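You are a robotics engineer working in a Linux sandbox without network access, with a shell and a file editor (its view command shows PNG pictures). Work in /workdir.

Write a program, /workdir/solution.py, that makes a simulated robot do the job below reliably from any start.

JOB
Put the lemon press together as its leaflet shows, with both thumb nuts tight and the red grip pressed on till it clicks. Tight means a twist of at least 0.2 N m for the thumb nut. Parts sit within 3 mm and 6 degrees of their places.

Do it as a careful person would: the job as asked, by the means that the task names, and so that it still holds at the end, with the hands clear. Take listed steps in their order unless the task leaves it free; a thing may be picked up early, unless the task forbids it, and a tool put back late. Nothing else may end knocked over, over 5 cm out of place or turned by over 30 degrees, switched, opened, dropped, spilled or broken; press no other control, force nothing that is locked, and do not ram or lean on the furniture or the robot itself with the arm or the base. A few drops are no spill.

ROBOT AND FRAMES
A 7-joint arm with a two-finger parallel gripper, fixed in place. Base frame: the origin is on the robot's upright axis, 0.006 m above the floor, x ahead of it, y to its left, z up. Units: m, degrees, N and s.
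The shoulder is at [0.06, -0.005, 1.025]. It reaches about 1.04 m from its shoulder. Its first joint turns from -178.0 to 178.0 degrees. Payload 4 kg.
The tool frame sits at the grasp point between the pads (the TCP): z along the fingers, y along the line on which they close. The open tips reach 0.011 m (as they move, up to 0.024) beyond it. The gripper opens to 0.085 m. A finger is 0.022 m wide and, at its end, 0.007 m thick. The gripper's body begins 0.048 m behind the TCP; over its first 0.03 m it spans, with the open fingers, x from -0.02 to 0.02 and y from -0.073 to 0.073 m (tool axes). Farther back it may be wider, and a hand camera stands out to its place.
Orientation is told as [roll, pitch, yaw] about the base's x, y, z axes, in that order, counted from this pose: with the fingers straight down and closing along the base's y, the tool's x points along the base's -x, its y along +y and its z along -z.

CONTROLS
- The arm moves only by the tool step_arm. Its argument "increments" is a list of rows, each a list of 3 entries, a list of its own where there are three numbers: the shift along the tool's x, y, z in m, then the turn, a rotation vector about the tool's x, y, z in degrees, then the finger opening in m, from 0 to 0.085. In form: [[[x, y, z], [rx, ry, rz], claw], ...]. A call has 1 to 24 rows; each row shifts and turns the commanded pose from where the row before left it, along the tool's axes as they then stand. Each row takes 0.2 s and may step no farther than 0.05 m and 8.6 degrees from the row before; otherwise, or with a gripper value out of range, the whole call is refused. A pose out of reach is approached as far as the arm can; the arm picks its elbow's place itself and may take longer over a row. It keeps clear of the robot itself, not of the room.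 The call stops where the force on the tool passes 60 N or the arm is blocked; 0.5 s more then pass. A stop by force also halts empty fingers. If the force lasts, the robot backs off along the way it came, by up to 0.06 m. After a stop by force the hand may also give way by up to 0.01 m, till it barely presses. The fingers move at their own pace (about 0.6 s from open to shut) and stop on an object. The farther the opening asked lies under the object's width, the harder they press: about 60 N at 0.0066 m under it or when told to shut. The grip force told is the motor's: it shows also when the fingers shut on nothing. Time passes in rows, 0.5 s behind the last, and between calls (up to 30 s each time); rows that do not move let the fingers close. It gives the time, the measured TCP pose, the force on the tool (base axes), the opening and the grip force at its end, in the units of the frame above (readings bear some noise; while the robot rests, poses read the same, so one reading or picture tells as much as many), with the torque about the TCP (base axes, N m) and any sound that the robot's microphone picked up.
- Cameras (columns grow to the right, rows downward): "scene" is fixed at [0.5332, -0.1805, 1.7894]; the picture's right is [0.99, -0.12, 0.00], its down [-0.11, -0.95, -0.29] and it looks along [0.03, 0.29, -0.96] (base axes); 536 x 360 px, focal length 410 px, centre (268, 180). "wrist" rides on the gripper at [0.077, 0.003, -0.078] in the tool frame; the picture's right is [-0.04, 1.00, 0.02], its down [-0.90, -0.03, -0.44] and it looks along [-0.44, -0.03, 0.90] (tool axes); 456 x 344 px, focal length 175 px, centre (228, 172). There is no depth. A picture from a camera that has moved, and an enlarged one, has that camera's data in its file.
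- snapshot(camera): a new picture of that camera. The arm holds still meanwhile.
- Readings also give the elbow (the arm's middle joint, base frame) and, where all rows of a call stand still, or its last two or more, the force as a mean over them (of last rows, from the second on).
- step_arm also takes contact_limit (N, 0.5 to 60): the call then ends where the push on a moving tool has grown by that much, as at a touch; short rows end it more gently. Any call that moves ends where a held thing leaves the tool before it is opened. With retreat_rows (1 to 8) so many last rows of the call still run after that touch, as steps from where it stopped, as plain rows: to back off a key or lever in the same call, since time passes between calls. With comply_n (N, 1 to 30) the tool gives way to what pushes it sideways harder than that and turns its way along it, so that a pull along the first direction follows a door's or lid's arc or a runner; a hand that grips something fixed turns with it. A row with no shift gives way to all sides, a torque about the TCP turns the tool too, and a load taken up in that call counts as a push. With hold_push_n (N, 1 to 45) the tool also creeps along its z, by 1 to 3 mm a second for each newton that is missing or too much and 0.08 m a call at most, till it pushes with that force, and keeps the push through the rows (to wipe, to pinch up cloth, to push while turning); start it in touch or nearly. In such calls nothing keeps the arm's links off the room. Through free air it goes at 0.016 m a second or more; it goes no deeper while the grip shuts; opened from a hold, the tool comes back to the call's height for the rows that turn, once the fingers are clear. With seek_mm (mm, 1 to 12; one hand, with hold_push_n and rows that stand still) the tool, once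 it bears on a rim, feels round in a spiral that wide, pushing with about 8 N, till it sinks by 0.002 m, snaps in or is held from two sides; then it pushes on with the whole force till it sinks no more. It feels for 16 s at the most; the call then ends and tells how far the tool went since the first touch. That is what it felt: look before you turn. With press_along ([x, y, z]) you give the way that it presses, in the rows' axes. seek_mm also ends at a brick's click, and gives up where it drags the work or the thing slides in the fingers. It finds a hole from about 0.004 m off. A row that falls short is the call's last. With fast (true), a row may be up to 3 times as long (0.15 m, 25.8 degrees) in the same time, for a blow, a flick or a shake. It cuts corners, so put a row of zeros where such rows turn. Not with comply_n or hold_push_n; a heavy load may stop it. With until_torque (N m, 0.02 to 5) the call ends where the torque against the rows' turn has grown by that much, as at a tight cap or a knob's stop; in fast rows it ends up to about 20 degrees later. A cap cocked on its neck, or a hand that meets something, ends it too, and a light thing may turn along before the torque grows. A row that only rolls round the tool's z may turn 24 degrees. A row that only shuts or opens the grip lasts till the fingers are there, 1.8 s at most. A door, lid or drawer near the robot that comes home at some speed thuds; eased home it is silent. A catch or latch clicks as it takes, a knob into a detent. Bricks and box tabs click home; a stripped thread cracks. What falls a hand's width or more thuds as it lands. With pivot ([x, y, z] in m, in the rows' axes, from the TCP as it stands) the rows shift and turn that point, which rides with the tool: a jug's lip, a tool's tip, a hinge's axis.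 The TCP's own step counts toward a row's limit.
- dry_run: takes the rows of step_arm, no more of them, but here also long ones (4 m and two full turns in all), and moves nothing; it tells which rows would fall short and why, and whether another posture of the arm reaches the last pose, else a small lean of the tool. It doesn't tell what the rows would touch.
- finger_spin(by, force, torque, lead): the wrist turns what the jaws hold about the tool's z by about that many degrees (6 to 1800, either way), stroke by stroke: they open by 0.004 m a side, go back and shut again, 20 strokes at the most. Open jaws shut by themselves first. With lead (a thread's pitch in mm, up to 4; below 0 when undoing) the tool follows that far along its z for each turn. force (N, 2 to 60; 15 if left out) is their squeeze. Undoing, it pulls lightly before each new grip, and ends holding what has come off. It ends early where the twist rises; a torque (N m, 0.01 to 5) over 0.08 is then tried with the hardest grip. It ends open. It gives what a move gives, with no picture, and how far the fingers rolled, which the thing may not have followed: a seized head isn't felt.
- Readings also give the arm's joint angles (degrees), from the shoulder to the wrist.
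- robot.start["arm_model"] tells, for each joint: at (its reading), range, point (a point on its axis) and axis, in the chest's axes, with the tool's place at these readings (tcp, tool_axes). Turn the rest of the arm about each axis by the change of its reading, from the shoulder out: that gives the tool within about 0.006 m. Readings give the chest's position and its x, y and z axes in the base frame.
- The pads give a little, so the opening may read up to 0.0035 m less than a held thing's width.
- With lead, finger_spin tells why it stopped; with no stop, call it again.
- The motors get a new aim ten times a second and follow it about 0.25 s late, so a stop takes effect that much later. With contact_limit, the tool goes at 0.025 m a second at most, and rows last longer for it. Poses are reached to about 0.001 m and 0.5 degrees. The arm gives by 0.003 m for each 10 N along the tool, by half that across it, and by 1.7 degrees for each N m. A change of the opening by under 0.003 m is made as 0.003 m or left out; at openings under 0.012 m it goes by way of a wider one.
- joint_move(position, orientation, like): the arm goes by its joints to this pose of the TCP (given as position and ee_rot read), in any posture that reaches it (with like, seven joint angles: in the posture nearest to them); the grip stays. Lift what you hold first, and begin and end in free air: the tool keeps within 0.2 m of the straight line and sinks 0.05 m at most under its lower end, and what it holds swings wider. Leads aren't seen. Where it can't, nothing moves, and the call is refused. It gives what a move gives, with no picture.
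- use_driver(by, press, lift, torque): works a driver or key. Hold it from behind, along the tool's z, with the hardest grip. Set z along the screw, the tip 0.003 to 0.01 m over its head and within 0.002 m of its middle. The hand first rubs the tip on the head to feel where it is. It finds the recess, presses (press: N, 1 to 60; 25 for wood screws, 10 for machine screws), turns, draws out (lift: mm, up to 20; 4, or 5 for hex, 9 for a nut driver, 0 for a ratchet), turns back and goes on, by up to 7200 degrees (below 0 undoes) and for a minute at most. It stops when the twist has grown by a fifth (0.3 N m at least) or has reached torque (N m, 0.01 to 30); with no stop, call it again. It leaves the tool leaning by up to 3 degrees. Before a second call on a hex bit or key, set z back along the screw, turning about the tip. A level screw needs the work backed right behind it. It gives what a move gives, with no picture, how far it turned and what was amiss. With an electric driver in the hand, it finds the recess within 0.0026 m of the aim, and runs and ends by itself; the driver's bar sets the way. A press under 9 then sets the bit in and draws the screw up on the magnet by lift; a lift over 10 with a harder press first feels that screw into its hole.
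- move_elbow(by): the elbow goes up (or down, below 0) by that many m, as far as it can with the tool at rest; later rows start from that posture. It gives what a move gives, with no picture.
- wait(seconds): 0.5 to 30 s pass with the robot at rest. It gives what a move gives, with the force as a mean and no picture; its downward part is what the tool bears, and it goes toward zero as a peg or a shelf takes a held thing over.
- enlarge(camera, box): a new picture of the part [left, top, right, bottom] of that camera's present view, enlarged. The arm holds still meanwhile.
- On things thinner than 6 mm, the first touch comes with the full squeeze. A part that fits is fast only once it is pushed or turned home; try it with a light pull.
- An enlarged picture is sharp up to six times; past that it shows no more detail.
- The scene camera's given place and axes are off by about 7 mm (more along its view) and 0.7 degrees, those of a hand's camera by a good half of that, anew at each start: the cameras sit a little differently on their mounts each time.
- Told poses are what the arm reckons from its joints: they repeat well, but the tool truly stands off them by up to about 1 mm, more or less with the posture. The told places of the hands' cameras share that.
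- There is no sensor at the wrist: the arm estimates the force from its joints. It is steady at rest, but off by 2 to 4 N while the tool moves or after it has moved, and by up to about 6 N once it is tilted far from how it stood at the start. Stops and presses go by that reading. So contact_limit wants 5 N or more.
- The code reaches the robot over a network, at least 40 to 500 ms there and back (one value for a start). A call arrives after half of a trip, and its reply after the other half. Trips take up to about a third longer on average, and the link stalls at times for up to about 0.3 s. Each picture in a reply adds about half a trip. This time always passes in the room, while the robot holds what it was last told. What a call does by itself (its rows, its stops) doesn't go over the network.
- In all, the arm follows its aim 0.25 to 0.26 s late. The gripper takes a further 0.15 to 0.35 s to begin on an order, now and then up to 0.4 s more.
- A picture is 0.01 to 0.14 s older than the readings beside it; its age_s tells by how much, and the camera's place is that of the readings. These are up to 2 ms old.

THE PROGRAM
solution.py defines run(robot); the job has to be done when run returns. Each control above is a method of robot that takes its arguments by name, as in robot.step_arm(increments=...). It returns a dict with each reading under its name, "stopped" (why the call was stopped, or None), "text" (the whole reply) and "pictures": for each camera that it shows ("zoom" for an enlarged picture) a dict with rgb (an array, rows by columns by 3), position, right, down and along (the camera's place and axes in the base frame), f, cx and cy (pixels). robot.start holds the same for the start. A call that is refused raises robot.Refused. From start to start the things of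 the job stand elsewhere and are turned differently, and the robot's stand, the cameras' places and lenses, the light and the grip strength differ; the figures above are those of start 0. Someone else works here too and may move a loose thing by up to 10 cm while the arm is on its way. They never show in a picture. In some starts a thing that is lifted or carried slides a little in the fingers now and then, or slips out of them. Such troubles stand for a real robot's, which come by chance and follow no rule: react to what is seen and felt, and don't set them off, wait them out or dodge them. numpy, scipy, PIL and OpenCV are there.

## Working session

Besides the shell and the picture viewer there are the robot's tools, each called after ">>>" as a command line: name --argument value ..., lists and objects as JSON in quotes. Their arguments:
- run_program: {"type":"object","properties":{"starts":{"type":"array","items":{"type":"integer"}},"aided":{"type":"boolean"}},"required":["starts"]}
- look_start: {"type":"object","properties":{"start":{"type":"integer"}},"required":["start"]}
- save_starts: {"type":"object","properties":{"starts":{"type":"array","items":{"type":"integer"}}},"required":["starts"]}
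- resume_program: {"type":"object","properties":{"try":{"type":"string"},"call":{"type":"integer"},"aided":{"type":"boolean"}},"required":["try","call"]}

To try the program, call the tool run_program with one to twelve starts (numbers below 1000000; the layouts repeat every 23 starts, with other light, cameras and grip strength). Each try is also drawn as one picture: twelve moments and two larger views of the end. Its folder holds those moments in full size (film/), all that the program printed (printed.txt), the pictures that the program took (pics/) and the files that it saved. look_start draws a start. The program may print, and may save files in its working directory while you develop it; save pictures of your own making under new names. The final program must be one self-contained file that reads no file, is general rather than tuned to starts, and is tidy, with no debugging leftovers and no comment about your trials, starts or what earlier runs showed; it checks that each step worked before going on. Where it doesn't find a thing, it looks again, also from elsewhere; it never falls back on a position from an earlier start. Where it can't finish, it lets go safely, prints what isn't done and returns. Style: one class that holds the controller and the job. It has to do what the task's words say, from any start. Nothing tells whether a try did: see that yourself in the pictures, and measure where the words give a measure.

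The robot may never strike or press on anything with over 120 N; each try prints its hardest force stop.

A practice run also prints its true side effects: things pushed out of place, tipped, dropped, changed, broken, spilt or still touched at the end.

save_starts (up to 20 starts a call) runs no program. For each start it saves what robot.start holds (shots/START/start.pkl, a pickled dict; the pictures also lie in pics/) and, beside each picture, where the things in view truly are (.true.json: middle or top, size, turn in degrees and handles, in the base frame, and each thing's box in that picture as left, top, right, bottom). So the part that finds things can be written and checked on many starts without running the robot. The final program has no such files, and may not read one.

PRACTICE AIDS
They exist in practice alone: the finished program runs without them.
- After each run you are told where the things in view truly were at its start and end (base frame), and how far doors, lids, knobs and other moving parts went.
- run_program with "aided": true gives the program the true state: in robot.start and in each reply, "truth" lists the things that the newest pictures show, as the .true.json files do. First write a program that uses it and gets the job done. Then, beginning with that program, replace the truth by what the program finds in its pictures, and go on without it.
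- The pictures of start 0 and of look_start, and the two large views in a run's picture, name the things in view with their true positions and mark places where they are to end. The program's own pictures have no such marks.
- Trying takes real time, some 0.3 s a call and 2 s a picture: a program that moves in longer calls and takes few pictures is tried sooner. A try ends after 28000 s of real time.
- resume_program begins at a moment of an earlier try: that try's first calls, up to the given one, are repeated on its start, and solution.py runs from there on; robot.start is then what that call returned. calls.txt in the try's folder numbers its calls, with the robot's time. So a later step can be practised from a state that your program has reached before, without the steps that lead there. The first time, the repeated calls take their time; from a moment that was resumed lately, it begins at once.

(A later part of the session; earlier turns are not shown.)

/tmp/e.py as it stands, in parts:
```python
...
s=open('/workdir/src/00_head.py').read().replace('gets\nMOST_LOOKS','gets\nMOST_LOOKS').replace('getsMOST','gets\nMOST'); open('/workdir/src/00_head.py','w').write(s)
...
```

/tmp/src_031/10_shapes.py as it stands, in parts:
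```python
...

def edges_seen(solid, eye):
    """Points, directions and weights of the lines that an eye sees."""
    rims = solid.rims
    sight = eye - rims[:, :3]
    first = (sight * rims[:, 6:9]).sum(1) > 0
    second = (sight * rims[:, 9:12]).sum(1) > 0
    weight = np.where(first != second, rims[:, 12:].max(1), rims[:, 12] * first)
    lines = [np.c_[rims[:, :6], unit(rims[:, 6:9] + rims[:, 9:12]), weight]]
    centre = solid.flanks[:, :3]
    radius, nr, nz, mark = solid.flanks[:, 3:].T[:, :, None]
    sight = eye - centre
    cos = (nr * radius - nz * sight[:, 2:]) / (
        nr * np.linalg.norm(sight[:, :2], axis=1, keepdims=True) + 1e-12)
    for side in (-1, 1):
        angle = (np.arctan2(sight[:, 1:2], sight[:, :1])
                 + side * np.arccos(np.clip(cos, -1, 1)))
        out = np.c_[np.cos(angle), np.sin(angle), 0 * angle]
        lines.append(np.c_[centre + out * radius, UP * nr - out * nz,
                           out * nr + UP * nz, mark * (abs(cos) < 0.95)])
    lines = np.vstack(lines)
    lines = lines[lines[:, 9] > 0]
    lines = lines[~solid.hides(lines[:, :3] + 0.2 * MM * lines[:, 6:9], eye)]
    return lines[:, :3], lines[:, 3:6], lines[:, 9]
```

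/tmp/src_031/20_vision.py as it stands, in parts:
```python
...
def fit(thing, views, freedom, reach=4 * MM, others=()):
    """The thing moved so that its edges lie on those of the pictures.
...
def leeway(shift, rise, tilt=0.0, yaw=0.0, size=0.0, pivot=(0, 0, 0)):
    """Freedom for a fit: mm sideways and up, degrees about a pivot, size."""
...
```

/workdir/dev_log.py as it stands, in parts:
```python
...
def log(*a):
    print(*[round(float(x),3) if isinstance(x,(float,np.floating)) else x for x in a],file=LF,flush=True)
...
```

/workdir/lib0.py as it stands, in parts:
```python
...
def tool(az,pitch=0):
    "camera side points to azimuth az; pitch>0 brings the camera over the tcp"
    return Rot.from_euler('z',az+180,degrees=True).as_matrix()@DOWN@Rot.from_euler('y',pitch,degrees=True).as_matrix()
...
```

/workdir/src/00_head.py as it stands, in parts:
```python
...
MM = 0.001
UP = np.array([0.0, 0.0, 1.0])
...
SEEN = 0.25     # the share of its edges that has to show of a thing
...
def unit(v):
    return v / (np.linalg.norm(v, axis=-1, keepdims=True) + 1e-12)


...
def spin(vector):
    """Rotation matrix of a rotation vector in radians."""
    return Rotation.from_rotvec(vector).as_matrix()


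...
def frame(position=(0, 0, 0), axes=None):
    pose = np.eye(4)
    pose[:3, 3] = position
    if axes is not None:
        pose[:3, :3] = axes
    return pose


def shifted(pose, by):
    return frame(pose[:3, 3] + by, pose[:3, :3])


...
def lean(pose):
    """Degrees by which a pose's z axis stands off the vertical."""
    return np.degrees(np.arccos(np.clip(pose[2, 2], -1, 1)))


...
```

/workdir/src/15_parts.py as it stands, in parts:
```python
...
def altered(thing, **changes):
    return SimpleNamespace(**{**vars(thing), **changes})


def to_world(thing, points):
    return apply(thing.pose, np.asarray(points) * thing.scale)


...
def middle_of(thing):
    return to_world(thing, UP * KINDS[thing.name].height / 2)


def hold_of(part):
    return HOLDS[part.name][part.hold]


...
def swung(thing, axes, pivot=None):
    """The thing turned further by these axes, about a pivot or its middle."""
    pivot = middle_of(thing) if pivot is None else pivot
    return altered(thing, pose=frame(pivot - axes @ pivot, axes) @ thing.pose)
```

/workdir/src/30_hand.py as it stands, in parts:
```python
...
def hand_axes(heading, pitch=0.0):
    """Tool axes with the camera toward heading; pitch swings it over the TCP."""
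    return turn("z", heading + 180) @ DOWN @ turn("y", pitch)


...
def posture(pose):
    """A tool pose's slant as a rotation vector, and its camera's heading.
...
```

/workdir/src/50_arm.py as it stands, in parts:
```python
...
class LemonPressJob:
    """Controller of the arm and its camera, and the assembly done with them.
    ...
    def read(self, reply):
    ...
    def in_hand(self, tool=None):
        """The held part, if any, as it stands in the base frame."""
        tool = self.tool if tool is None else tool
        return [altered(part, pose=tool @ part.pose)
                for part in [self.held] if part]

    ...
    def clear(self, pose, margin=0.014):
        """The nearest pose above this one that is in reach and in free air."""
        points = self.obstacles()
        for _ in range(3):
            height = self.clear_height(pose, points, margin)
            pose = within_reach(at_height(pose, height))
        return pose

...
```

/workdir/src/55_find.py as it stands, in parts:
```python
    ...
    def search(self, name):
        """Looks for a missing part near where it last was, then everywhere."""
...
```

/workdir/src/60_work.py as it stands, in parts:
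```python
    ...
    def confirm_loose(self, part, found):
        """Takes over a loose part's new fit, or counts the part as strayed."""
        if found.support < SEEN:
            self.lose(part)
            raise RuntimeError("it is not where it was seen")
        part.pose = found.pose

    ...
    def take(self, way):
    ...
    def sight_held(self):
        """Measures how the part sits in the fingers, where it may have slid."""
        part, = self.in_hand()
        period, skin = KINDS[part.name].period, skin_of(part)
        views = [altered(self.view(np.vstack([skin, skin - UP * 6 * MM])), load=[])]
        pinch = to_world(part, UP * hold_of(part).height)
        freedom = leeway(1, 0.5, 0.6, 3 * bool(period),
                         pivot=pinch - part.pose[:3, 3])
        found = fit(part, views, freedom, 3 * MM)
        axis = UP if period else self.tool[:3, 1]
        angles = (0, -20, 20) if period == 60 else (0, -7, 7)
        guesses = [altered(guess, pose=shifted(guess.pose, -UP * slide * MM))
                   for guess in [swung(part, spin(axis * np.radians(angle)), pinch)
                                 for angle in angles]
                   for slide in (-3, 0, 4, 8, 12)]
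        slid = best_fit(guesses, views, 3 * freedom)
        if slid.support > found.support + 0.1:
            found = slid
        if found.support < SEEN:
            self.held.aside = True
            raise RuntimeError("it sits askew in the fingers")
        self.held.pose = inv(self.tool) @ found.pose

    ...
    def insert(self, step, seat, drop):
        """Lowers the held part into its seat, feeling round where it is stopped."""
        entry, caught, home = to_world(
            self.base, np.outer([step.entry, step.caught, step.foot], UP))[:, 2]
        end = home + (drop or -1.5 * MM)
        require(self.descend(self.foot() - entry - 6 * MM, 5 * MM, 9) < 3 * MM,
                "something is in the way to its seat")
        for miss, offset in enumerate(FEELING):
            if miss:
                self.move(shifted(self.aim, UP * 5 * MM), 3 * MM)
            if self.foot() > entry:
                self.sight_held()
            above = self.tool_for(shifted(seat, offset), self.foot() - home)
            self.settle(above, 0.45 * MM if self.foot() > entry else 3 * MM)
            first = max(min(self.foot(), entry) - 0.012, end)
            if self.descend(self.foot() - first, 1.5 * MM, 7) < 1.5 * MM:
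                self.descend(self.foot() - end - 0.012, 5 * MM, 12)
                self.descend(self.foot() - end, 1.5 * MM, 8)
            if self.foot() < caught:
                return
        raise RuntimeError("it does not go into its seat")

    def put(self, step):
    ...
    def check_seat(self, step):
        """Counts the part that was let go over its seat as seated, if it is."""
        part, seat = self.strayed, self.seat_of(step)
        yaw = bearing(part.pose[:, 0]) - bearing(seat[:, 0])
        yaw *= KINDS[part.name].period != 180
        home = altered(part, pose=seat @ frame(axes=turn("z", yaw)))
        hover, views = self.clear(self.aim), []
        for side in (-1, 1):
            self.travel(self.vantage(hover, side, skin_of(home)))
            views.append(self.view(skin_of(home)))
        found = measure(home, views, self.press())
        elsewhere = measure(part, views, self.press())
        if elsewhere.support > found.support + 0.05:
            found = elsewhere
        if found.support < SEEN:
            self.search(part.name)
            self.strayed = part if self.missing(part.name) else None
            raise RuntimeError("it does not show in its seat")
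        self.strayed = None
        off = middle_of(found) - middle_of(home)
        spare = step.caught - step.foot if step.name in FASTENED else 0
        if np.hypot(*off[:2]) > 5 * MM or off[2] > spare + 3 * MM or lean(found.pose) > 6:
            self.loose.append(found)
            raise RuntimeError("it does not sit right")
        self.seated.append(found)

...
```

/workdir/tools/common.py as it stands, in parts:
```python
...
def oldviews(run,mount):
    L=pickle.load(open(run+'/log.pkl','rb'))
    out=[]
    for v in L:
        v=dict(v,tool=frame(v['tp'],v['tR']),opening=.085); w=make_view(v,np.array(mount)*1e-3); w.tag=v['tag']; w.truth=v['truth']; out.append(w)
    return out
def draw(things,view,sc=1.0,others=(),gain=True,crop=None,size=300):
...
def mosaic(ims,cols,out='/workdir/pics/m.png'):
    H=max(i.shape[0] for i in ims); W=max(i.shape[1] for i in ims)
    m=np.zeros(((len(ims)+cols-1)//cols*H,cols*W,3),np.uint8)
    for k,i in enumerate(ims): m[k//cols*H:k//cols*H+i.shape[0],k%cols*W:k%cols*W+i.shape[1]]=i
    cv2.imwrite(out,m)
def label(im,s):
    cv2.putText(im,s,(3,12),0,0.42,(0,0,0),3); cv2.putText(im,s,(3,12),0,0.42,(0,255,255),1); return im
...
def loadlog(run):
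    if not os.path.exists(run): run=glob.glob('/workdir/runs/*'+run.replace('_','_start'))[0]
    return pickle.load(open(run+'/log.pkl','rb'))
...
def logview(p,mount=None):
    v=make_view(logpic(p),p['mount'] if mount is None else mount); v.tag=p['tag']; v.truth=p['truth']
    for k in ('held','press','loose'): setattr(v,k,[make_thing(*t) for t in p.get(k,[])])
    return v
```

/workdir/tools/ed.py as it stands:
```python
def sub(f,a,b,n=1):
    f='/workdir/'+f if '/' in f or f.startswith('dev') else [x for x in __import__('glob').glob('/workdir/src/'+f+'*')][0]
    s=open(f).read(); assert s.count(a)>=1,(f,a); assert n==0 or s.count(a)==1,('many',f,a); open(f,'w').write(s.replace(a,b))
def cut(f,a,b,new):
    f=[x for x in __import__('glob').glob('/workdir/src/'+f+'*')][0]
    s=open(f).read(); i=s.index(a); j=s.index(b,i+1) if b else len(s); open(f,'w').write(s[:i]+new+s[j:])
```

```bash
cd /workdir; cat > /tmp/sh.py <<'EOF'
import re,glob,sys,collections
import numpy as np
pat=re.compile(r'sight_held\.(\w+) (.*) p(\d+) d=\[(.*?)\] r=\[(.*?)\] lean (\d+) sup (\S+) weak (\S+) ev (\S+) vs truth \[(.*?)\] tilt (\d+)')
N=collections.Counter(); 
for f in sorted(glob.glob('runs/03[145]_*/log.txt')+glob.glob('runs/029_*/log.txt')):
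    prev=None
    for l in open(f):
        m=pat.search(l)
        if not m: continue
        g=m.groups(); v=lambda s:np.array(s.split(),float)
        d=dict(name=g[1],p=int(g[2]),d=v(g[3]),r=v(g[4]),lean=int(g[5]),sup=float(g[6]),ev=float(g[8]),e=v(g[9]),tilt=int(g[10]))
        if g[0]=='fit': prev=d; N[d['name']]+=1
        elif d['sup']>prev['sup']+.095:
            print(f[5:-8].replace('_start','_'),d['name'],'p',d['p'],'| fit lean',prev['lean'],'sup',prev['sup'],'ev',prev['ev'],'e %.1f'%np.linalg.norm(prev['e']),'| slid lean',d['lean'],'sup',d['sup'],'ev',d['ev'],'e %.1f'%np.linalg.norm(d['e']),'d %.1f r %.0f'%(np.linalg.norm(d['d']),np.linalg.norm(d['r'])),'| true',d['tilt'])
print(N)
EOF
python3 /tmp/sh.py | cut -c1-150 | sort -k2,3 | head -90
```

```text
029_78 long sleeve p 295 | fit lean 90 sup 0.47 ev 19.0 e 1.3 | slid lean 97 sup 0.69 ev 28.0 e 6.6 d 1.7 r 7 | true 90
029_69 palm grip p 220 | fit lean 92 sup 0.68 ev 28.0 e 0.9 | slid lean 85 sup 0.79 ev 34.0 e 3.3 d 4.8 r 7 | true 90
029_70 palm grip p 204 | fit lean 0 sup 0.62 ev 28.0 e 2.1 | slid lean 1 sup 0.73 ev 33.0 e 1.6 d 1.6 r 0 | true 4
029_72 palm grip p 257 | fit lean 139 sup 0.25 ev 11.0 e 1.3 | slid lean 133 sup 0.35 ev 16.0 e 1.6 d 1.6 r 7 | true 179
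029_78 palm grip p 229 | fit lean 179 sup 0.65 ev 60.0 e 0.9 | slid lean 179 sup 0.81 ev 76.0 e 1.5 d 0.9 r 2 | true 180
029_80 palm grip p 208 | fit lean 180 sup 0.75 ev 71.0 e 1.2 | slid lean 179 sup 0.85 ev 80.0 e 1.4 d 0.3 r 2 | true 180
031_101 palm grip p 769 | fit lean 0 sup 0.61 ev 24.0 e 0.6 | slid lean 6 sup 0.71 ev 27.0 e 1.5 d 2.7 r 6 | true 0
034_123 reamer cone p 157 | fit lean 140 sup 0.46 ev 19.0 e 1.3 | slid lean 147 sup 0.62 ev 25.0 e 2.5 d 3.8 r 7 | true 146
031_92 ring bridge p 100 | fit lean 0 sup 0.37 ev 80.0 e 0.8 | slid lean 0 sup 0.68 ev 145.0 e 0.6 d 0.4 r 6 | true 0
031_101 short sleeve p 76 | fit lean 1 sup 0.54 ev 33.0 e 0.7 | slid lean 6 sup 0.65 ev 36.0 e 1.2 d 2.6 r 7 | true 0
034_118 short sleeve p 57 | fit lean 0 sup 0.52 ev 30.0 e 2.3 | slid lean 6 sup 0.75 ev 42.0 e 5.7 d 1.2 r 6 | true 0
034_119 short sleeve p 104 | fit lean 1 sup 0.61 ev 43.0 e 1.7 | slid lean 2 sup 0.83 ev 58.0 e 1.2 d 2.4 r 2 | true 3
034_119 short sleeve p 82 | fit lean 89 sup 0.43 ev 31.0 e 1.9 | slid lean 85 sup 0.67 ev 51.0 e 2.8 d 2.8 r 4 | true 86
034_124 short sleeve p 104 | fit lean 1 sup 0.64 ev 42.0 e 2.1 | slid lean 3 sup 0.81 ev 54.0 e 1.4 d 2.6 r 3 | true 3
035_139 short sleeve p 58 | fit lean 1 sup 0.65 ev 37.0 e 0.3 | slid lean 6 sup 0.75 ev 42.0 e 3.5 d 1.1 r 6 | true 0
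035_140 short sleeve p 62 | fit lean 1 sup 0.59 ev 36.0 e 0.7 | slid lean 7 sup 0.69 ev 39.0 e 1.3 d 2.9 r 7 | true 0
035_140 short sleeve p 76 | fit lean 1 sup 0.55 ev 34.0 e 1.1 | slid lean 7 sup 0.66 ev 38.0 e 1.1 d 3.8 r 7 | true 0
035_141 short sleeve p 51 | fit lean 0 sup 0.69 ev 42.0 e 1.1 | slid lean 6 sup 0.79 ev 45.0 e 4.8 d 1.6 r 6 | true 0
035_144 short sleeve p 80 | fit lean 0 sup 0.63 ev 37.0 e 1.3 | slid lean 6 sup 0.78 ev 45.0 e 4.7 d 0.9 r 6 | true 0
035_149 short sleeve p 72 | fit lean 0 sup 0.65 ev 40.0 e 0.2 | slid lean 7 sup 0.78 ev 43.0 e 1.2 d 4.1 r 7 | true 0
Counter({'short sleeve': 194, 'thumb nut': 89, 'long sleeve': 73, 'reamer cone': 65, 'guide bush': 61, 'steel beaker': 58, 'palm grip': 57, 'ring brid
029_70 thumb nut p 51 | fit lean 0 sup 0.45 ev 27.0 e 0.3 | slid lean 1 sup 0.75 ev 46.0 e 0.6 d 0.9 r 9 | true 0
029_74 thumb nut p 57 | fit lean 0 sup 0.54 ev 30.0 e 0.8 | slid lean 1 sup 0.73 ev 41.0 e 0.5 d 1.2 r 6 | true 0
029_80 thumb nut p 51 | fit lean 0 sup 0.64 ev 45.0 e 1.0 | slid lean 1 sup 0.77 ev 54.0 e 1.2 d 2.3 r 1 | true 2
031_101 thumb nut p 281 | fit lean 0 sup 0.39 ev 18.0 e 1.2 | slid lean 0 sup 0.64 ev 30.0 e 1.0 d 0.1 r 12 | true 0
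```

```bash
cd /workdir; cat > /tmp/t_h.py <<'EOF'
exec(open('/workdir/tools/common.py').read())
ims=[]
for run,i in (('035_139',58),('035_141',51),('035_144',80),('035_149',72)):
    L=loadlog(run); v=logview(L[i]); del L
    part=v.held[0]; pinch=to_world(part,UP*hold_of(part).height)
    fr=leeway(1,.5,.6,0,pivot=pinch-part.pose[:3,3])
    a=fit(part,[v],fr,3*MM); b=fit(swung(part,spin(v.tool[:3,1]*np.radians(7)),pinch),[v],3*fr)
    ims+=[label(draw([],v,crop=part,size=330),run),label(draw([a],v,crop=part,size=330),'%.2f %.0f'%(a.support,a.evidence)),label(draw([b],v,crop=part,size=330),'%.2f %.0f'%(b.support,b.evidence))]
mosaic(ims,3)
EOF
python3 /tmp/t_h.py
```

```text
(no output)
```

View /workdir/pics/m.png

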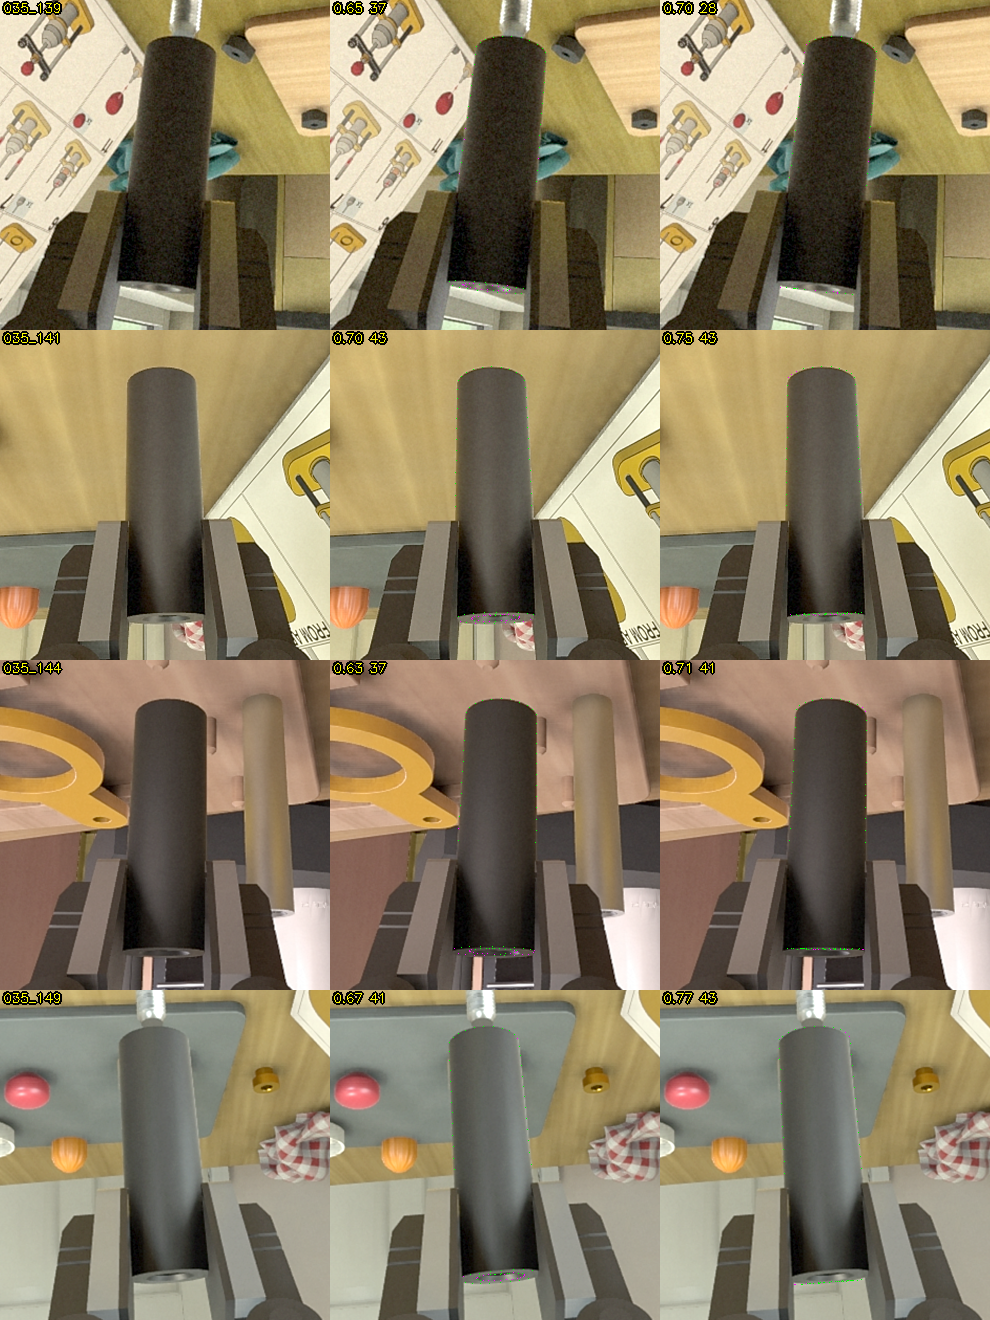

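```bash
cd /workdir; S="s/{'stopped': \"stopped in row \([0-9]*\): the force on the tool changed.*/TOUCH\1/"; sed -n '151,200p' runs/035_start143/log.txt | sed "$S" | grep -v 'travel<\|settle<' | cut -c1-150; cat > tools/mk_held.py <<'EOF'
exec(open('/workdir/tools/common.py').read())
os.makedirs('/workdir/heldpics',exist_ok=True)
for d in sorted(glob.glob('/workdir/runs/03[145]_*')+glob.glob('/workdir/runs/029_*')):
    if not os.path.exists(d+'/log.pkl'): continue
    L=loadlog(d); pickle.dump([(i,p) for i,p in enumerate(L) if p['tag'].endswith('sight_held')],open('/workdir/heldpics/'+os.path.basename(d).replace('start','')+'.pkl','wb')); del L
EOF
python3 tools/mk_held.py; du -sh heldpics; python3 - <<'EOF'
import pickle
i,p=pickle.load(open('/workdir/heldpics/035_139.pkl','rb'))[0]
print(p['truth']['short sleeve'][0])
EOF
```

```text
#176 t226 rise<carry_out n1 [ 454.  -160.4 1018.8] e[-0.1 -0.3 -0.4] 0.0 F[-2  0  0] o22.4 g0 
  plan short sleeve cost 13.163 pitch -40 open 0.034 aside False  lean 0.0 r 0.363
  plan short sleeve cost 12.568 pitch -40 open 0.034 aside False  lean 0.0 r 0.363
  sight_loose.fit short sleeve p95 d=[0.5 0.1 0.1] r=[0. 0. 0.] lean 0 sup 0.71 weak 0.45 ev 51 vs truth [-0.4 -0.   0. ] tilt 0
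#184 t238 descend<take n9 [ 396.2 -127.9  808.5] e[ 0.4 -0.3  0.3] 0.4 F[0 0 3] o33.6 g0 
  sight_loose.fit short sleeve p96 d=[0.2 0.1 0.2] r=[0. 0. 0.] lean 0 sup 0.79 weak 0.59 ev 54 vs truth [-0.2  0.1  0.2] tilt 0
#186 t240 set_claw<take n1 [ 396.3 -127.9  808.5] e[ 0.5 -0.3  0.3] 0.4 F[0 1 2] o17.5 g45 
#187 t241 lift<take n2 [ 395.9 -127.7  820.9] e[ 0.1 -0.1  0.7] 0.4 F[-1 -1  0] o17.5 g46 
#188 t242 lift<take n3 [ 395.7 -127.9  848.8] e[-0.1 -0.3  0.7] 0.3 F[-2  0  1] o17.5 g45 
  sight_held.fit short sleeve p97 d=[ 0.1 -0.2  0.2] r=[ 0.1 -0.  -0.1] lean 0 sup 0.65 weak 0.43 ev 39 vs truth [ 0.2  0.1 -0.7] tilt 0
  sight_held.best_fit short sleeve p97 d=[-0.  -0.3  0.3] r=[ 0.3 -0.1 -0.2] lean 0 sup 0.67 weak 0.45 ev 41 vs truth [ 0.3 -0.1 -0.7] tilt 0
  sight_seat.fit base p101 d=[ 0.5  0.4 -0.2] r=[ 0.   0.  -0.5] lean 0 sup 0.55 weak 0.44 ev 304 vs truth [-0.5  0.9 -0.1] tilt 0
  sight_seat.fit rod p101 d=[-0.  -0.1 -0. ] r=[0. 0. 0.] lean 0 sup 0.48 weak 0.41 ev 61 
  sight_held.fit short sleeve p102 d=[ 0.1 -0.1 -0.2] r=[ 0.1  0.  -0.1] lean 0 sup 0.88 weak 0.83 ev 53 vs truth [-0.4  0.6 -0.2] tilt 0
  sight_held.best_fit short sleeve p102 d=[ 0.1 -0.1 -0.3] r=[ 0.2 -0.1 -0.2] lean 0 sup 0.90 weak 0.84 ev 56 vs truth [-0.4  0.4 -0.1] tilt 0
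  put.fit base p103 d=[ 0.   0.3 -0.1] r=[0.  0.  0.1] lean 0 sup 0.61 weak 0.42 ev 109 vs truth [-0.5  1.2 -0.1] tilt 0
  insert drop 0.0
#200 t257 descend<insert n1 [ 400.9 -147.2  978.2] e[ 0.3 -0.3  0.2] 0.1 F[-2  0 -1] o17.5 g45 
  sight_held.fit short sleeve p104 d=[0.1 0.1 0. ] r=[ 0. -0. -0.] lean 0 sup 0.88 weak 0.82 ev 54 vs truth [-0.2  0.9 -0.4] tilt 0
  sight_held.best_fit short sleeve p104 d=[0.1 0.1 0. ] r=[ 0.1 -0.2 -0.1] lean 0 sup 0.89 weak 0.81 ev 55 vs truth [-0.2  0.8 -0.4] tilt 0
#203 t261 descend<insert n13 [ 400.2 -147.2  959.7] e[-0.1 -0.5  0.4] 0.3 F[-1 -1  0] o17.5 g45 
#204 t267 descend<insert n24 [ 400.3 -146.2  842.9] e[0.  0.5 0. ] 0.3 F[-2 -1  0] o17.5 g45 
#205 t268 descend<insert n5 [ 400.3 -146.1  818.5] e[-0.   0.6 -0.2] 0.3 F[-1  0  1] o17.5 g45 
#206 t270 descend<insert n8 [ 400.5 -146.4  808.6] e[0.2 0.3 1.4] 0.3 F[-3  1  3] o17.5 g46 
#207 t272 descend<insert n2 [ 400.6 -146.5  808.6] e[0.3 0.2 3. ] 0.3 F[-3  1  8] o17.5 g45 
#208 t272 descend<insert n1 [ 400.6 -146.4  808.6] e[0.3 0.3 0.5] 0.3 F[-3  1  4] o17.5 g45 
  foot 18.123 of 18.0
#209 t274 set_claw<release n1 [ 400.5 -146.5  808.3] e[0.2 0.2 0.2] 0.3 F[-3  1  1] o22.4 g0 
#210 t275 draw_off<release n5 [ 400.5 -146.7  842.6] e[0.1 0.  0.4] 0.3 F[-2  0 -1] o22.4 g0 
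  check_seat.measure short sleeve p106 d=[ 0.   0.5 -0.5] r=[-0. -0. -0.] lean 0 sup 0.73 weak 0.67 ev 121 vs truth [ 0.4  0.9 -0.4] tilt 0
  check_seat.measure short sleeve p106 d=[-0.2  0.1 -0.6] r=[-0.2  0.  -0. ] lean 1 sup 0.73 weak 0.67 ev 121 vs truth [ 0.4  0.9 -0.4] tilt 0
===== steel beaker cpu 43
  plan steel beaker cost 1.768 pitch 0 open 0.067 aside False  lean 0.0 r 0.445
!!!!! steel beaker AttributeError("'list' object has no attribute 'height'")
Traceback (most recent call last):
  File "solution.py", line 2341, in run
    try: resume(j) if resumed and RESUME else main(j)
154M	heldpics
{'name': 'short sleeve', 'centre': [0.282, 0.342, 0.778], 'size': [0.018, 0.018, 0.057], 'yaw': -89.0, 'tilt': 0, 'foot_top_z': [0.749, 0.806]}
```

```bash
cd /workdir; cat > tools/t_held.py <<'EOF'
# replay sight_held offline: t_held.py out runs-glob
import sys; A=sys.argv[1:]
exec(open('/workdir/tools/common.py').read())
import re
from multiprocessing import Pool
if len(A)>2: exec(open(A[2]).read())
def one(f):
    run=os.path.basename(f)[:-4]; txt=open('/workdir/runs/'+run.replace('_','_start')+'/log.txt').read()
    firsts={int(x) for x in re.findall(r'lift<take[^\n]*\n  sight_held.fit .*? p(\d+)',txt)}
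    j=LemonPressJob.__new__(LemonPressJob); out=[]; j.held=None
    for i,p in pickle.load(open(f,'rb')):
        v=logview(p); j.tool=v.tool; j.view=lambda *a:v; h=v.held[0]
        if i in firsts or not j.held or j.held.name!=h.name: j.held=altered(h,pose=inv(v.tool)@h.pose); j.held.taken=j.held.pose
        try: j.sight_held(); ok=1
        except RuntimeError: ok=0
        b,=j.in_hand(); c=middle_of(b); t=min(v.truth[b.name],key=lambda t:np.linalg.norm(c-t['centre']))
        out.append((run,i,b.name,ok,np.linalg.norm(c-t['centre'])/MM,lean(b.pose),t['tilt']))
    return out
with Pool(2) as P: R=sum(P.map(one,sorted(glob.glob('/workdir/heldpics/'+A[1]+'.pkl')),1),[])
pickle.dump(R,open(A[0],'wb'))
U=[r for r in R if min(r[5],r[6])<30]
bad=[r for r in U if not r[3] or r[4]>3.2 or abs(r[5]-min(r[6],180-r[6]))>3.5]
print(len(U),'upright;',len(bad),'bad; mean e %.2f'%np.mean([min(r[4],5) for r in U]),'| others',len(R)-len(U),'askew',sum(not r[3] for r in R if r not in U))
for r in bad: print('  %s p%d %s ok%d e %.1f lean %.0f true %d'%r)
EOF
time python3 tools/t_held.py /tmp/h0.pkl '03*'
```

```text
615 upright; 17 bad; mean e 0.97 | others 38 askew 1
  031_101 p76 short sleeve ok1 e 1.3 lean 6 true 0
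  031_101 p78 short sleeve ok1 e 0.9 lean 1 true 6
  031_101 p79 short sleeve ok1 e 1.3 lean 0 true 6
  031_101 p80 short sleeve ok1 e 1.1 lean 1 true 6
  031_101 p81 short sleeve ok1 e 1.1 lean 1 true 6
  031_101 p759 palm grip ok1 e 4.6 lean 39 true 0
  034_118 p57 short sleeve ok1 e 5.7 lean 6 true 0
  034_119 p218 reamer cone ok1 e 3.1 lean 15 true 19
  034_124 p82 short sleeve ok1 e 39.5 lean 0 true 0
  035_139 p70 short sleeve ok1 e 2.7 lean 0 true 4
  035_139 p72 short sleeve ok1 e 3.1 lean 0 true 5
  035_140 p76 short sleeve ok1 e 1.0 lean 7 true 0
  035_140 p78 short sleeve ok1 e 1.1 lean 0 true 7
  035_144 p80 short sleeve ok1 e 4.8 lean 6 true 0
  035_144 p85 short sleeve ok1 e 5.1 lean 0 true 6
  035_144 p87 short sleeve ok1 e 5.5 lean 0 true 6
  035_149 p73 short sleeve ok1 e 1.3 lean 0 true 7
real	0m40.065s
user	1m17.266s
sys	0m0.362s
```

```bash
cd /workdir; sed -n '/^def best_fit/,/^def [a-z]*ed/p' src/24_search.py; for g in 0.25 0.4; do cat > /tmp/var.py <<EOF
import inspect
_s=open('/workdir/src/10_shapes.py').read(); _s=_s[_s.index('def edges_seen'):]
_s=_s.replace("    lines = [np.c_[rims[:, :6]","    weight *= np.clip(abs(unit(sight)[:, 2]) / $g, 0.2, 1)\n    lines = [np.c_[rims[:, :6]")
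exec(_s)
EOF
echo G $g; python3 tools/t_held.py /tmp/h1.pkl '03*' /tmp/var.py; done
```

```text
def best_fit(guesses, views, freedom, reach=4 * MM, others=()):
    return max((fit(guess, views, freedom, reach, others) for guess in guesses),
               key=lambda found: found.support)


def yawed(thing):
G 0.25
615 upright; 4 bad; mean e 0.94 | others 38 askew 1
  031_101 p759 palm grip ok1 e 4.6 lean 39 true 0
  031_97 p78 short sleeve ok1 e 4.7 lean 0 true 1
  034_119 p218 reamer cone ok1 e 3.1 lean 15 true 19
  034_124 p82 short sleeve ok1 e 39.5 lean 0 true 0
G 0.4
615 upright; 4 bad; mean e 0.94 | others 38 askew 1
  031_101 p759 palm grip ok1 e 4.6 lean 39 true 0
  031_97 p78 short sleeve ok1 e 4.7 lean 0 true 1
  034_119 p218 reamer cone ok1 e 3.1 lean 15 true 19
  034_124 p82 short sleeve ok1 e 39.5 lean 0 true 0
```

```bash
cd /workdir; grep 'sight_held.*p7[5-9] ' runs/031_start97/log.txt | cut -c1-160; grep -n 'plan palm\|!!!!! palm\|sight_.*palm\|release' runs/031_start101/log.txt | tail -32 | cut -c1-165
```

```text
  sight_held.fit short sleeve p76 d=[-0.1  0.3  0.2] r=[-0. -0.  0.] lean 0 sup 0.79 weak 0.75 ev 31 vs truth [0.3 1.  1. ] tilt 1
  sight_held.best_fit short sleeve p76 d=[-1.8  0.5  3.9] r=[-0.1 -6.6  0.2] lean 6 sup 0.83 weak 0.70 ev 32 vs truth [0.9 1.7 1.1] tilt 1
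  sight_held.fit short sleeve p78 d=[ 0.1 -0.3  0.4] r=[ 0.  -0.  -0.1] lean 0 sup 0.69 weak 0.61 ev 26 vs truth [ 0.3  0.8 -0. ] tilt 1
  sight_held.best_fit short sleeve p78 d=[-1.9  0.1  4.7] r=[ 0.1 -6.8 -0.2] lean 7 sup 0.74 weak 0.63 ev 28 vs truth [1.  2.1 0.1] tilt 1
1708:  sight_held.fit palm grip p742 d=[-0.2 -0.2  0.3] r=[-0.   0.2  0. ] lean 179 sup 0.62 weak 0.52 ev 39 vs truth [-1.6 -1.  -0.1] tilt 180
1709:  sight_held.best_fit palm grip p742 d=[-0.5 -0.3  0.7] r=[ 0.   0.9 -0. ] lean 180 sup 0.66 weak 0.48 ev 41 vs truth [-1.9 -1.1 -0.2] tilt 180
1715:#1518 t1650 set_claw<release n1 [ 378.6 -518.6  770.5] e[ 0.2 -0.3 -0.1] 0.1 F[ 2 -1  1] o43.7 g0 
1716:#1519 t1652 draw_off<release n6 [ 378.6 -519.   815.1] e[ 0.3 -0.7  0.5] 0.1 F[0 0 2] o43.7 g0 
1731:  plan palm grip cost 0.377 pitch 0 open 0.055 aside False lean 0.0 r 0.602
1734:  plan palm grip cost 1.329 pitch 20 open 0.055 aside True lean 39.295 r 0.601
1736:  sight_loose.fit palm grip p757 d=[0.7 0.2 0.2] r=[0. 0. 0.] lean 39 sup 0.38 weak 0.17 ev 20 vs truth [ 2.1  1.3 -1.2] tilt 0
1739:  sight_loose.fit palm grip p758 d=[1.3 1.3 0.6] r=[0. 0. 0.] lean 39 sup 0.27 weak 0.09 ev 14 vs truth [ 3.5  2.5 -0.6] tilt 0
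1743:  sight_held.fit palm grip p759 d=[-0.8 -0.2  0. ] r=[-0.  0.  0.] lean 39 sup 0.28 weak 0.07 ev 12 vs truth [ 3.9  2.5 -0.2] tilt 0
1744:  sight_held.best_fit palm grip p759 d=[-1.1 -0.3  4.2] r=[-0.   7.1  0. ] lean 32 sup 0.33 weak 0.14 ev 14 vs truth [ 6.3  4.5 -3.1] tilt 0
1749:#1561 t1707 set_claw<release n1 [ 380.2 -486.2  773. ] e[0.2 0.2 0.2] 0.2 F[2 0 2] o43.7 g0 
1750:#1562 t1708 draw_off<release n5 [ 379.9 -486.1  807.7] e[-0.   0.2  0.4] 0.2 F[-1  0  1] o43.7 g0 
1751:  plan palm grip cost 0.405 pitch 0 open 0.055 aside False lean 0.464 r 0.58
1754:  plan palm grip cost 1.766 pitch -20 open 0.055 aside True lean 46.681 r 0.584
1756:  sight_loose.fit palm grip p762 d=[-0.2 -0.2 -0.2] r=[-0.  0. -0.] lean 47 sup 0.68 weak 0.60 ev 34 vs truth [-0.4 -0.1 -0.6] tilt 47
1759:  sight_loose.fit palm grip p763 d=[ 0.1  0.1 -0.1] r=[-0.  0. -0.] lean 47 sup 0.68 weak 0.62 ev 34 vs truth [-0.2 -0.  -0.7] tilt 47
1763:  sight_held.fit palm grip p764 d=[ 0.3 -0.3  0.3] r=[0.  0.1 0. ] lean 47 sup 0.66 weak 0.58 ev 25 vs truth [-0.4 -0.6 -1.4] tilt 48
1764:  sight_held.best_fit palm grip p764 d=[ 0.1 -0.4  0.6] r=[0.1 0.5 0. ] lean 47 sup 0.72 weak 0.61 ev 28 vs truth [-0.3 -0.5 -1.8] tilt 48
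1770:#1581 t1739 set_claw<release n1 [ 412.4 -514.9  771.8] e[-0.3  0.4 -0. ] 0.3 F[ 1 -1  2] o43.9 g0 
1771:#1582 t1740 draw_off<release n5 [ 412.2 -515.5  808.2] e[-0.5 -0.3  0.4] 0.3 F[ 0 -1  0] o43.9 g0 
1772:  plan palm grip cost 0.517 pitch 0 open 0.055 aside False lean 0.0 r 0.621
1775:  plan palm grip cost 0.301 pitch 0 open 0.055 aside False lean 0.0 r 0.619
1777:  sight_loose.fit palm grip p767 d=[-0.1  0.   0.1] r=[0. 0. 0.] lean 0 sup 0.75 weak 0.70 ev 39 vs truth [-0.5  0.2 -0.7] tilt 0
1780:  sight_loose.fit palm grip p768 d=[-0.1 -0.2  0. ] r=[0. 0. 0.] lean 0 sup 0.71 weak 0.65 ev 36 vs truth [-0.6 -0.1 -0.7] tilt 0
1784:  sight_held.fit palm grip p769 d=[-0.2  0.5 -0.1] r=[-0.  -0.1 -0. ] lean 0 sup 0.61 weak 0.52 ev 24 vs truth [-0.4  0.3 -0.3] tilt 0
1785:  sight_held.best_fit palm grip p769 d=[-2.5  0.6  0.9] r=[-0.  -6.3  0. ] lean 6 sup 0.71 weak 0.66 ev 27 vs truth [-0.8 -0.2 -1.3] tilt 0
1790:  sight_held.fit palm grip p774 d=[ 0.   0.1 -0.1] r=[ 0.  -0.1 -0. ] lean 0 sup 0.75 weak 0.60 ev 28 vs truth [-0.4 -0.6 -0.3] tilt 0
1791:  sight_held.best_fit palm grip p774 d=[ 0.   0.1 -0.2] r=[ 0.  -0.4 -0. ] lean 0 sup 0.77 weak 0.61 ev 30 vs truth [-0.4 -0.5 -0.2] tilt 0
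1796:  sight_held.fit palm grip p776 d=[ 0.1 -0.5 -0. ] r=[ 0.  -0.1  0. ] lean 0 sup 0.72 weak 0.57 ev 28 vs truth [-0.6 -0.1 -0.6] tilt 0
1797:  sight_held.best_fit palm grip p776 d=[ 0.2 -0.6 -0.1] r=[ 0.  -0.3  0. ] lean 0 sup 0.72 weak 0.54 ev 28 vs truth [-0.7 -0.  -0.6] tilt 0
1807:#1615 t1775 set_claw<release n1 [ 587.9 -116.9  949. ] e[-0.8  0.3  0.3] 0.3 F[ 1 -1  4] o43.7 g0 
1808:#1616 t1776 draw_off<release n4 [ 588.4 -117.2  980.3] e[-0.3  0.   0.5] 0.3 F[ 0 -1  2] o43.7 g0 
```

```bash
cd /workdir; cp -r src /tmp/src_035; cat > /tmp/var.py <<'EOF'
_sh=LemonPressJob.sight_held
def _s2(self):
    good=self.held.pose.copy()
    self.held.pose=inv(self.tool)@shifted(self.tool@good,UP*5.5*MM)
    _sh(self)
LemonPressJob.sight_held=_s2
EOF
python3 tools/t_held.py /tmp/h1.pkl '031*' /tmp/var.py | awk 'NR==1{print} NR>1{c[$3" "$4]++} END{for(k in c)print k,c[k]}'
python3 - <<'EOF'
exec(open('/workdir/tools/ed.py').read())
sub('10','''    lines = [np.c_[rims[:, :6]''','''    weight *= np.clip(4 * abs(unit(sight)[:, 2]), 0.2, 1)   # edge-on, rims merge
    lines = [np.c_[rims[:, :6]''')
sub('60','''        if slid.support > found.support + 0.1:''','''        if slid.support > found.support + 0.1 and slid.evidence > 1.15 * found.evidence:''')
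EOF
python3 tools/t_held.py /tmp/h1.pkl '031*' /tmp/var.py | awk 'NR==1{print} NR>1{c[$3" "$4]++} END{for(k in c)print k,c[k]}';  python3 tools/t_held.py /tmp/h1.pkl '0*'
```

```text
321 upright; 49 bad; mean e 1.34 | others 4 askew 0
palm grip 8
reamer cone 18
short sleeve 23
321 upright; 35 bad; mean e 1.28 | others 4 askew 0
palm grip 8
reamer cone 18
short sleeve 9
682 upright; 9 bad; mean e 0.97 | others 85 askew 1
  029_72 p68 thumb nut ok1 e 5.1 lean 0 true 180
  029_74 p714 long sleeve ok1 e 39.9 lean 0 true 0
  029_76 p68 thumb nut ok1 e 4.5 lean 0 true 180
  029_78 p100 thumb nut ok1 e 3.9 lean 1 true 180
  029_78 p273 reamer cone ok1 e 17.2 lean 1 true 180
  031_101 p759 palm grip ok1 e 4.6 lean 39 true 0
  031_97 p78 short sleeve ok1 e 4.7 lean 0 true 1
  034_119 p218 reamer cone ok1 e 3.1 lean 15 true 19
  034_124 p82 short sleeve ok1 e 39.5 lean 0 true 0
```

```bash
cd /workdir; cat >> /tmp/var.py <<'EOF'
_fit=fit; _bf=best_fit
def fit(a,*b,**k):
    r=_fit(a,*b,**k)
    if 'self' in sys._getframe(1).f_locals and a.name in ('reamer cone','palm grip','short sleeve'): print(a.name,'fit',((r.pose-a.pose)[:3,3]/MM).round(1),'%.2f %.0f'%(r.support,r.evidence),end=' | ')
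    return r
def best_fit(a,*b,**k):
    r=_bf(a,*b,**k)
    if r.name in ('reamer cone','palm grip','short sleeve'): print('best',((r.pose-a[1].pose)[:3,3]/MM).round(1),'%.2f %.0f lean %.0f'%(r.support,r.evidence,lean(r.pose)),flush=True)
    return r
def _s2(self):
    good=self.held.pose.copy()
    self.held.pose=inv(self.tool)@shifted(self.tool@good,UP*5.5*MM)
    _sh(self); self.held.pose=good
LemonPressJob.sight_held=_s2
EOF
python3 tools/t_held.py /tmp/h1.pkl '031_97' /tmp/var.py;  python3 tools/t_held.py /tmp/h1.pkl '031_100' /tmp/var.py | grep -v short;python3 tools/t_held.py /tmp/h1.pkl '031_99' /tmp/var.py | grep -v short
```

```text
short sleeve fit [-0.  -0.   0.2] 0.48 20 | best [-0.1  0.3 -5.3] 0.81 43 lean 0
short sleeve fit [-0. -0. -0.] 0.37 16 | best [ 0.1  0.2 -5.4] 0.79 42 lean 0
short sleeve fit [ 0.  0. -0.] 0.36 15 | best [ 0.2  0.2 -5.4] 0.73 39 lean 0
short sleeve fit [-0.5 -0.2 -0.2] 0.39 15 | best [-0.4  0.4 -4.9] 0.79 29 lean 90
short sleeve fit [0.1 0.1 0. ] 0.55 16 | best [ 2.9  2.9 -5.4] 0.83 31 lean 6
short sleeve fit [ 0.  -0.3 -0. ] 0.46 13 | best [ 2.9  2.9 -5.6] 0.74 28 lean 6
reamer cone fit [ 0.5  0.7 -0.1] 0.15 7 | best [-0.3 -0.3 -4. ] 0.67 30 lean 7
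reamer cone fit [ 0.6 -0.7 -0.1] 0.14 7 | best [-0.2  0.5 -4. ] 0.60 28 lean 7
reamer cone fit [ 0.3 -0.2 -0. ] 0.10 5 | best [ 0.2 -0.1 -4.6] 0.57 26 lean 0
palm grip fit [-0.  -0.1  0. ] 0.10 4 | best [ 0.3  0.4 -4.9] 0.80 32 lean 0
palm grip fit [ 0.3  0.1 -0.1] 0.08 3 | best [ 0.6  0.1 -4.5] 0.77 32 lean 0
palm grip fit [-0.1 -0.   0. ] 0.10 4 | best [ 0.6  0.3 -4.4] 0.71 29 lean 0
41 upright; 0 bad; mean e 0.95 | others 1 askew 0
reamer cone fit [ 0.4 -0.4 -0.1] 0.16 7 | best [-0.7  0.2 -4.2] 0.67 33 lean 7
reamer cone fit [ 0.3  0.8 -0.1] 0.21 10 | best [-0.1 -0.5 -4.1] 0.67 33 lean 7
reamer cone fit [ 0.4  0.2 -0. ] 0.19 9 | best [-0.1 -0.6 -4.1] 0.61 30 lean 7
palm grip fit [-0.2 -0.3  0. ] 0.27 12 | best [-0.5 -0.7 -6.7] 0.82 36 lean 1
palm grip fit [ 1.2  0.6 -0.2] 0.33 14 | best [-0.7 -0.1 -6.5] 0.83 37 lean 1
palm grip fit [-0.3  0.   0. ] 0.22 10 | best [ 0.2 -0.  -5.2] 0.75 32 lean 1
42 upright; 0 bad; mean e 0.89 | others 0 askew 0
reamer cone fit [ 0.3 -0.4 -0.1] 0.16 8 | best [-0.6 -0.  -4.2] 0.68 34 lean 7
reamer cone fit [0.1 0.1 0. ] 0.16 8 | best [ 0.1 -0.6 -4.2] 0.70 35 lean 7
reamer cone fit [-0.   0.6 -0.1] 0.16 8 | best [ 0.  -0.6 -4.2] 0.67 33 lean 7
palm grip fit [ 1.4  0.  -0.2] 0.28 13 | best [-0.8 -0.  -6.8] 0.85 37 lean 1
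palm grip fit [-0.   0.3  0. ] 0.13 6 | best [ 0.1  0.8 -6.6] 0.84 37 lean 1
palm grip fit [-0.6 -1.3 -0.2] 0.25 12 | best [ 0.1  0.8 -6.5] 0.77 34 lean 0
42 upright; 0 bad; mean e 0.97 | others 0 askew 0
```

```bash
cd /workdir; python3 - <<'EOF'
exec(open('/workdir/tools/ed.py').read())
cut('60','''        angles = (0, -20, 20) if period == 60''','''        if found.support < SEEN:
            self.held.aside''','''        for angle in (0, -20, 20) if period == 60 else (0, -7, 7):
            guess = swung(part, spin(axis * np.radians(angle)), pinch)
            slid = best_fit([altered(guess, pose=shifted(guess.pose, -UP * slide * MM))
                             for slide in range(-3, 13, 3)], views, 3 * freedom)
            if (slid.support > found.support + 0.1
                    and slid.evidence > 1.15 * found.evidence):
                found = slid
''')
sub('60','''                return
        raise RuntimeError("it does not go into its seat")''','''                return
        self.held.aside = True
        raise RuntimeError("it does not go into its seat")''')
sub('60','''        hover, views = self.clear(self.aim), []
''','''        slant, heading = posture(self.aim)
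        slant *= 0.7 / max(np.linalg.norm(slant), 0.7)      # the camera looks down
        hover = self.clear(frame(self.aim[:3, 3], spin(slant) @ hand_axes(heading)))
        views = []
''')
EOF
python3 tools/t_held.py /tmp/h1.pkl '031_97' /tmp/var.py;  python3 tools/t_held.py /tmp/h1.pkl '031_100' /tmp/var.py | grep -v short; python3 tools/t_held.py /tmp/h1.pkl '03*'
```

```text
short sleeve fit [-0.  -0.   0.2] 0.48 20 | best [-0.   0.1 -5.4] 0.80 42 lean 0
best [-0.   5.3 -5.5] 0.54 36 lean 5
best [-0.2 -3.5 -5.1] 0.78 28 lean 6
short sleeve fit [-0. -0. -0.] 0.37 16 | best [-0.   0.1 -5.5] 0.78 42 lean 0
best [ 1.6  1.2 -3.7] 0.42 28 lean 7
best [-2.7 -2.2 -5.1] 0.71 25 lean 7
short sleeve fit [ 0.  0. -0.] 0.36 15 | best [ 0.1  0.  -5.5] 0.74 39 lean 0
best [ 2.   1.5 -3.8] 0.42 28 lean 7
best [-1.7 -1.4 -4.2] 0.56 20 lean 7
short sleeve fit [-0.5 -0.2 -0.2] 0.39 15 | best [-0.4  0.3 -5.2] 0.79 29 lean 90
best [-0.6  1.7 -0.1] 0.76 30 lean 83
best [-0.5  1.  -5.2] 0.60 26 lean 97
short sleeve fit [0.1 0.1 0. ] 0.55 16 | best [ 0.2  0.1 -5.8] 0.80 28 lean 1
best [-1.5 -1.2 -5.8] 0.83 32 lean 6
best [ 0.8 -0.5 -6.5] 0.62 22 lean 7
short sleeve fit [ 0.  -0.3 -0. ] 0.46 13 | best [ 2.2  2.3 -4.5] 0.81 27 lean 0
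best [-1.4 -0.9 -5.8] 0.75 28 lean 6
best [ 0.6 -0.7 -6.3] 0.72 25 lean 7
reamer cone fit [ 0.5  0.7 -0.1] 0.15 7 | best [-0.2 -0.2 -5.7] 0.65 29 lean 0
best [ 0.6  0.7 -3.5] 0.66 30 lean 7
best [-0.3 -0.2 -6.1] 0.58 26 lean 7
reamer cone fit [ 0.6 -0.7 -0.1] 0.14 7 | best [-0.1  0.4 -5.8] 0.58 26 lean 0
best [ 0.5 -0.7 -3.5] 0.59 27 lean 7
best [-0.1  0.3 -6. ] 0.53 24 lean 7
reamer cone fit [ 0.3 -0.2 -0. ] 0.10 5 | best [-0.1  0.3 -5.6] 0.59 26 lean 0
best [ 0.5 -0.7 -3.5] 0.53 26 lean 7
best [-0.1  0.4 -6.1] 0.51 24 lean 7
palm grip fit [-0.  -0.1  0. ] 0.10 4 | best [ 0.1 -0.1 -5.5] 0.82 34 lean 0
best [-0.2 -0.4 -6.6] 0.74 32 lean 6
best [ 0.3  0.3 -5.1] 0.66 26 lean 7
palm grip fit [ 0.3  0.1 -0.1] 0.08 3 | best [ 0.  -0.1 -5.1] 0.76 33 lean 0
best [-0.3 -0.3 -6.3] 0.74 32 lean 6
best [ 2.6  0.9 -1.4] 0.63 26 lean 8
palm grip fit [-0.1 -0.   0. ] 0.10 4 | best [ 0.   0.  -5.1] 0.70 30 lean 0
best [-0.3 -0.2 -6.3] 0.72 31 lean 6
best [ 2.3  1.2 -1.6] 0.59 26 lean 8
41 upright; 0 bad; mean e 0.95 | others 1 askew 0
best [-3.   5.1 -5.8] 0.58 35 lean 4
best [ 1.5 -2.5 -5.1] 0.76 28 lean 6
best [-5.   2.1 -5.8] 0.49 29 lean 5
best [ 3.3 -1.8 -5.4] 0.64 23 lean 6
best [-1.8  0.4 -5.7] 0.40 26 lean 6
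best [ 3.1 -1.5 -5.2] 0.65 24 lean 6
best [-4.3  2.4 -5.5] 0.59 35 lean 5
best [ 3.7 -2.2 -5.2] 0.83 30 lean 6
best [ 0.4 -4.5 -5.8] 0.54 33 lean 5
best [-0.4  4.1 -5. ] 0.76 27 lean 6
best [ 0.3 -2.3 -5.4] 0.44 28 lean 5
best [-0.3  4.2 -5.1] 0.68 25 lean 7
reamer cone fit [ 0.4 -0.4 -0.1] 0.16 7 | best [-0.6  0.2 -5.9] 0.65 31 lean 1
best [-0.2  0.1 -5.4] 0.68 32 lean 7
best [ -2.8   1.  -11.8] 0.58 29 lean 7
reamer cone fit [ 0.3  0.8 -0.1] 0.21 10 | best [-0.2 -0.5 -6. ] 0.65 31 lean 1
best [ 0.1  0.8 -3.6] 0.65 32 lean 7
best [-0.2 -0.5 -6.4] 0.59 27 lean 7
reamer cone fit [ 0.4  0.2 -0. ] 0.19 9 | best [-0.1 -0.5 -5.9] 0.62 29 lean 1
best [ 0.1  0.7 -3.6] 0.59 29 lean 7
best [ -0.5  -2.7 -11.5] 0.57 29 lean 7
palm grip fit [-0.2 -0.3  0. ] 0.27 12 | best [-0.2 -0.3 -6. ] 0.80 35 lean 1
best [-0.3 -0.4 -6.6] 0.82 37 lean 7
best [ 0.8  0.5 -3.3] 0.66 28 lean 7
palm grip fit [ 1.2  0.6 -0.2] 0.33 14 | best [-0.4 -0.  -5.9] 0.83 37 lean 1
best [-0.4 -0.1 -6.5] 0.81 36 lean 7
best [ 1.  -0.1 -3.1] 0.65 27 lean 7
palm grip fit [-0.3  0.   0. ] 0.22 10 | best [-0.2 -0.1 -5.9] 0.76 34 lean 0
best [-0.4 -0.1 -6.6] 0.75 33 lean 7
best [ 2.5 -0.3 -1.1] 0.59 26 lean 7
42 upright; 0 bad; mean e 0.89 | others 0 askew 0
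615 upright; 4 bad; mean e 0.94 | others 38 askew 1
  031_101 p759 palm grip ok1 e 4.6 lean 39 true 0
  031_97 p78 short sleeve ok1 e 4.7 lean 0 true 1
  034_119 p218 reamer cone ok1 e 3.1 lean 15 true 19
  034_124 p82 short sleeve ok1 e 39.5 lean 0 true 0
```

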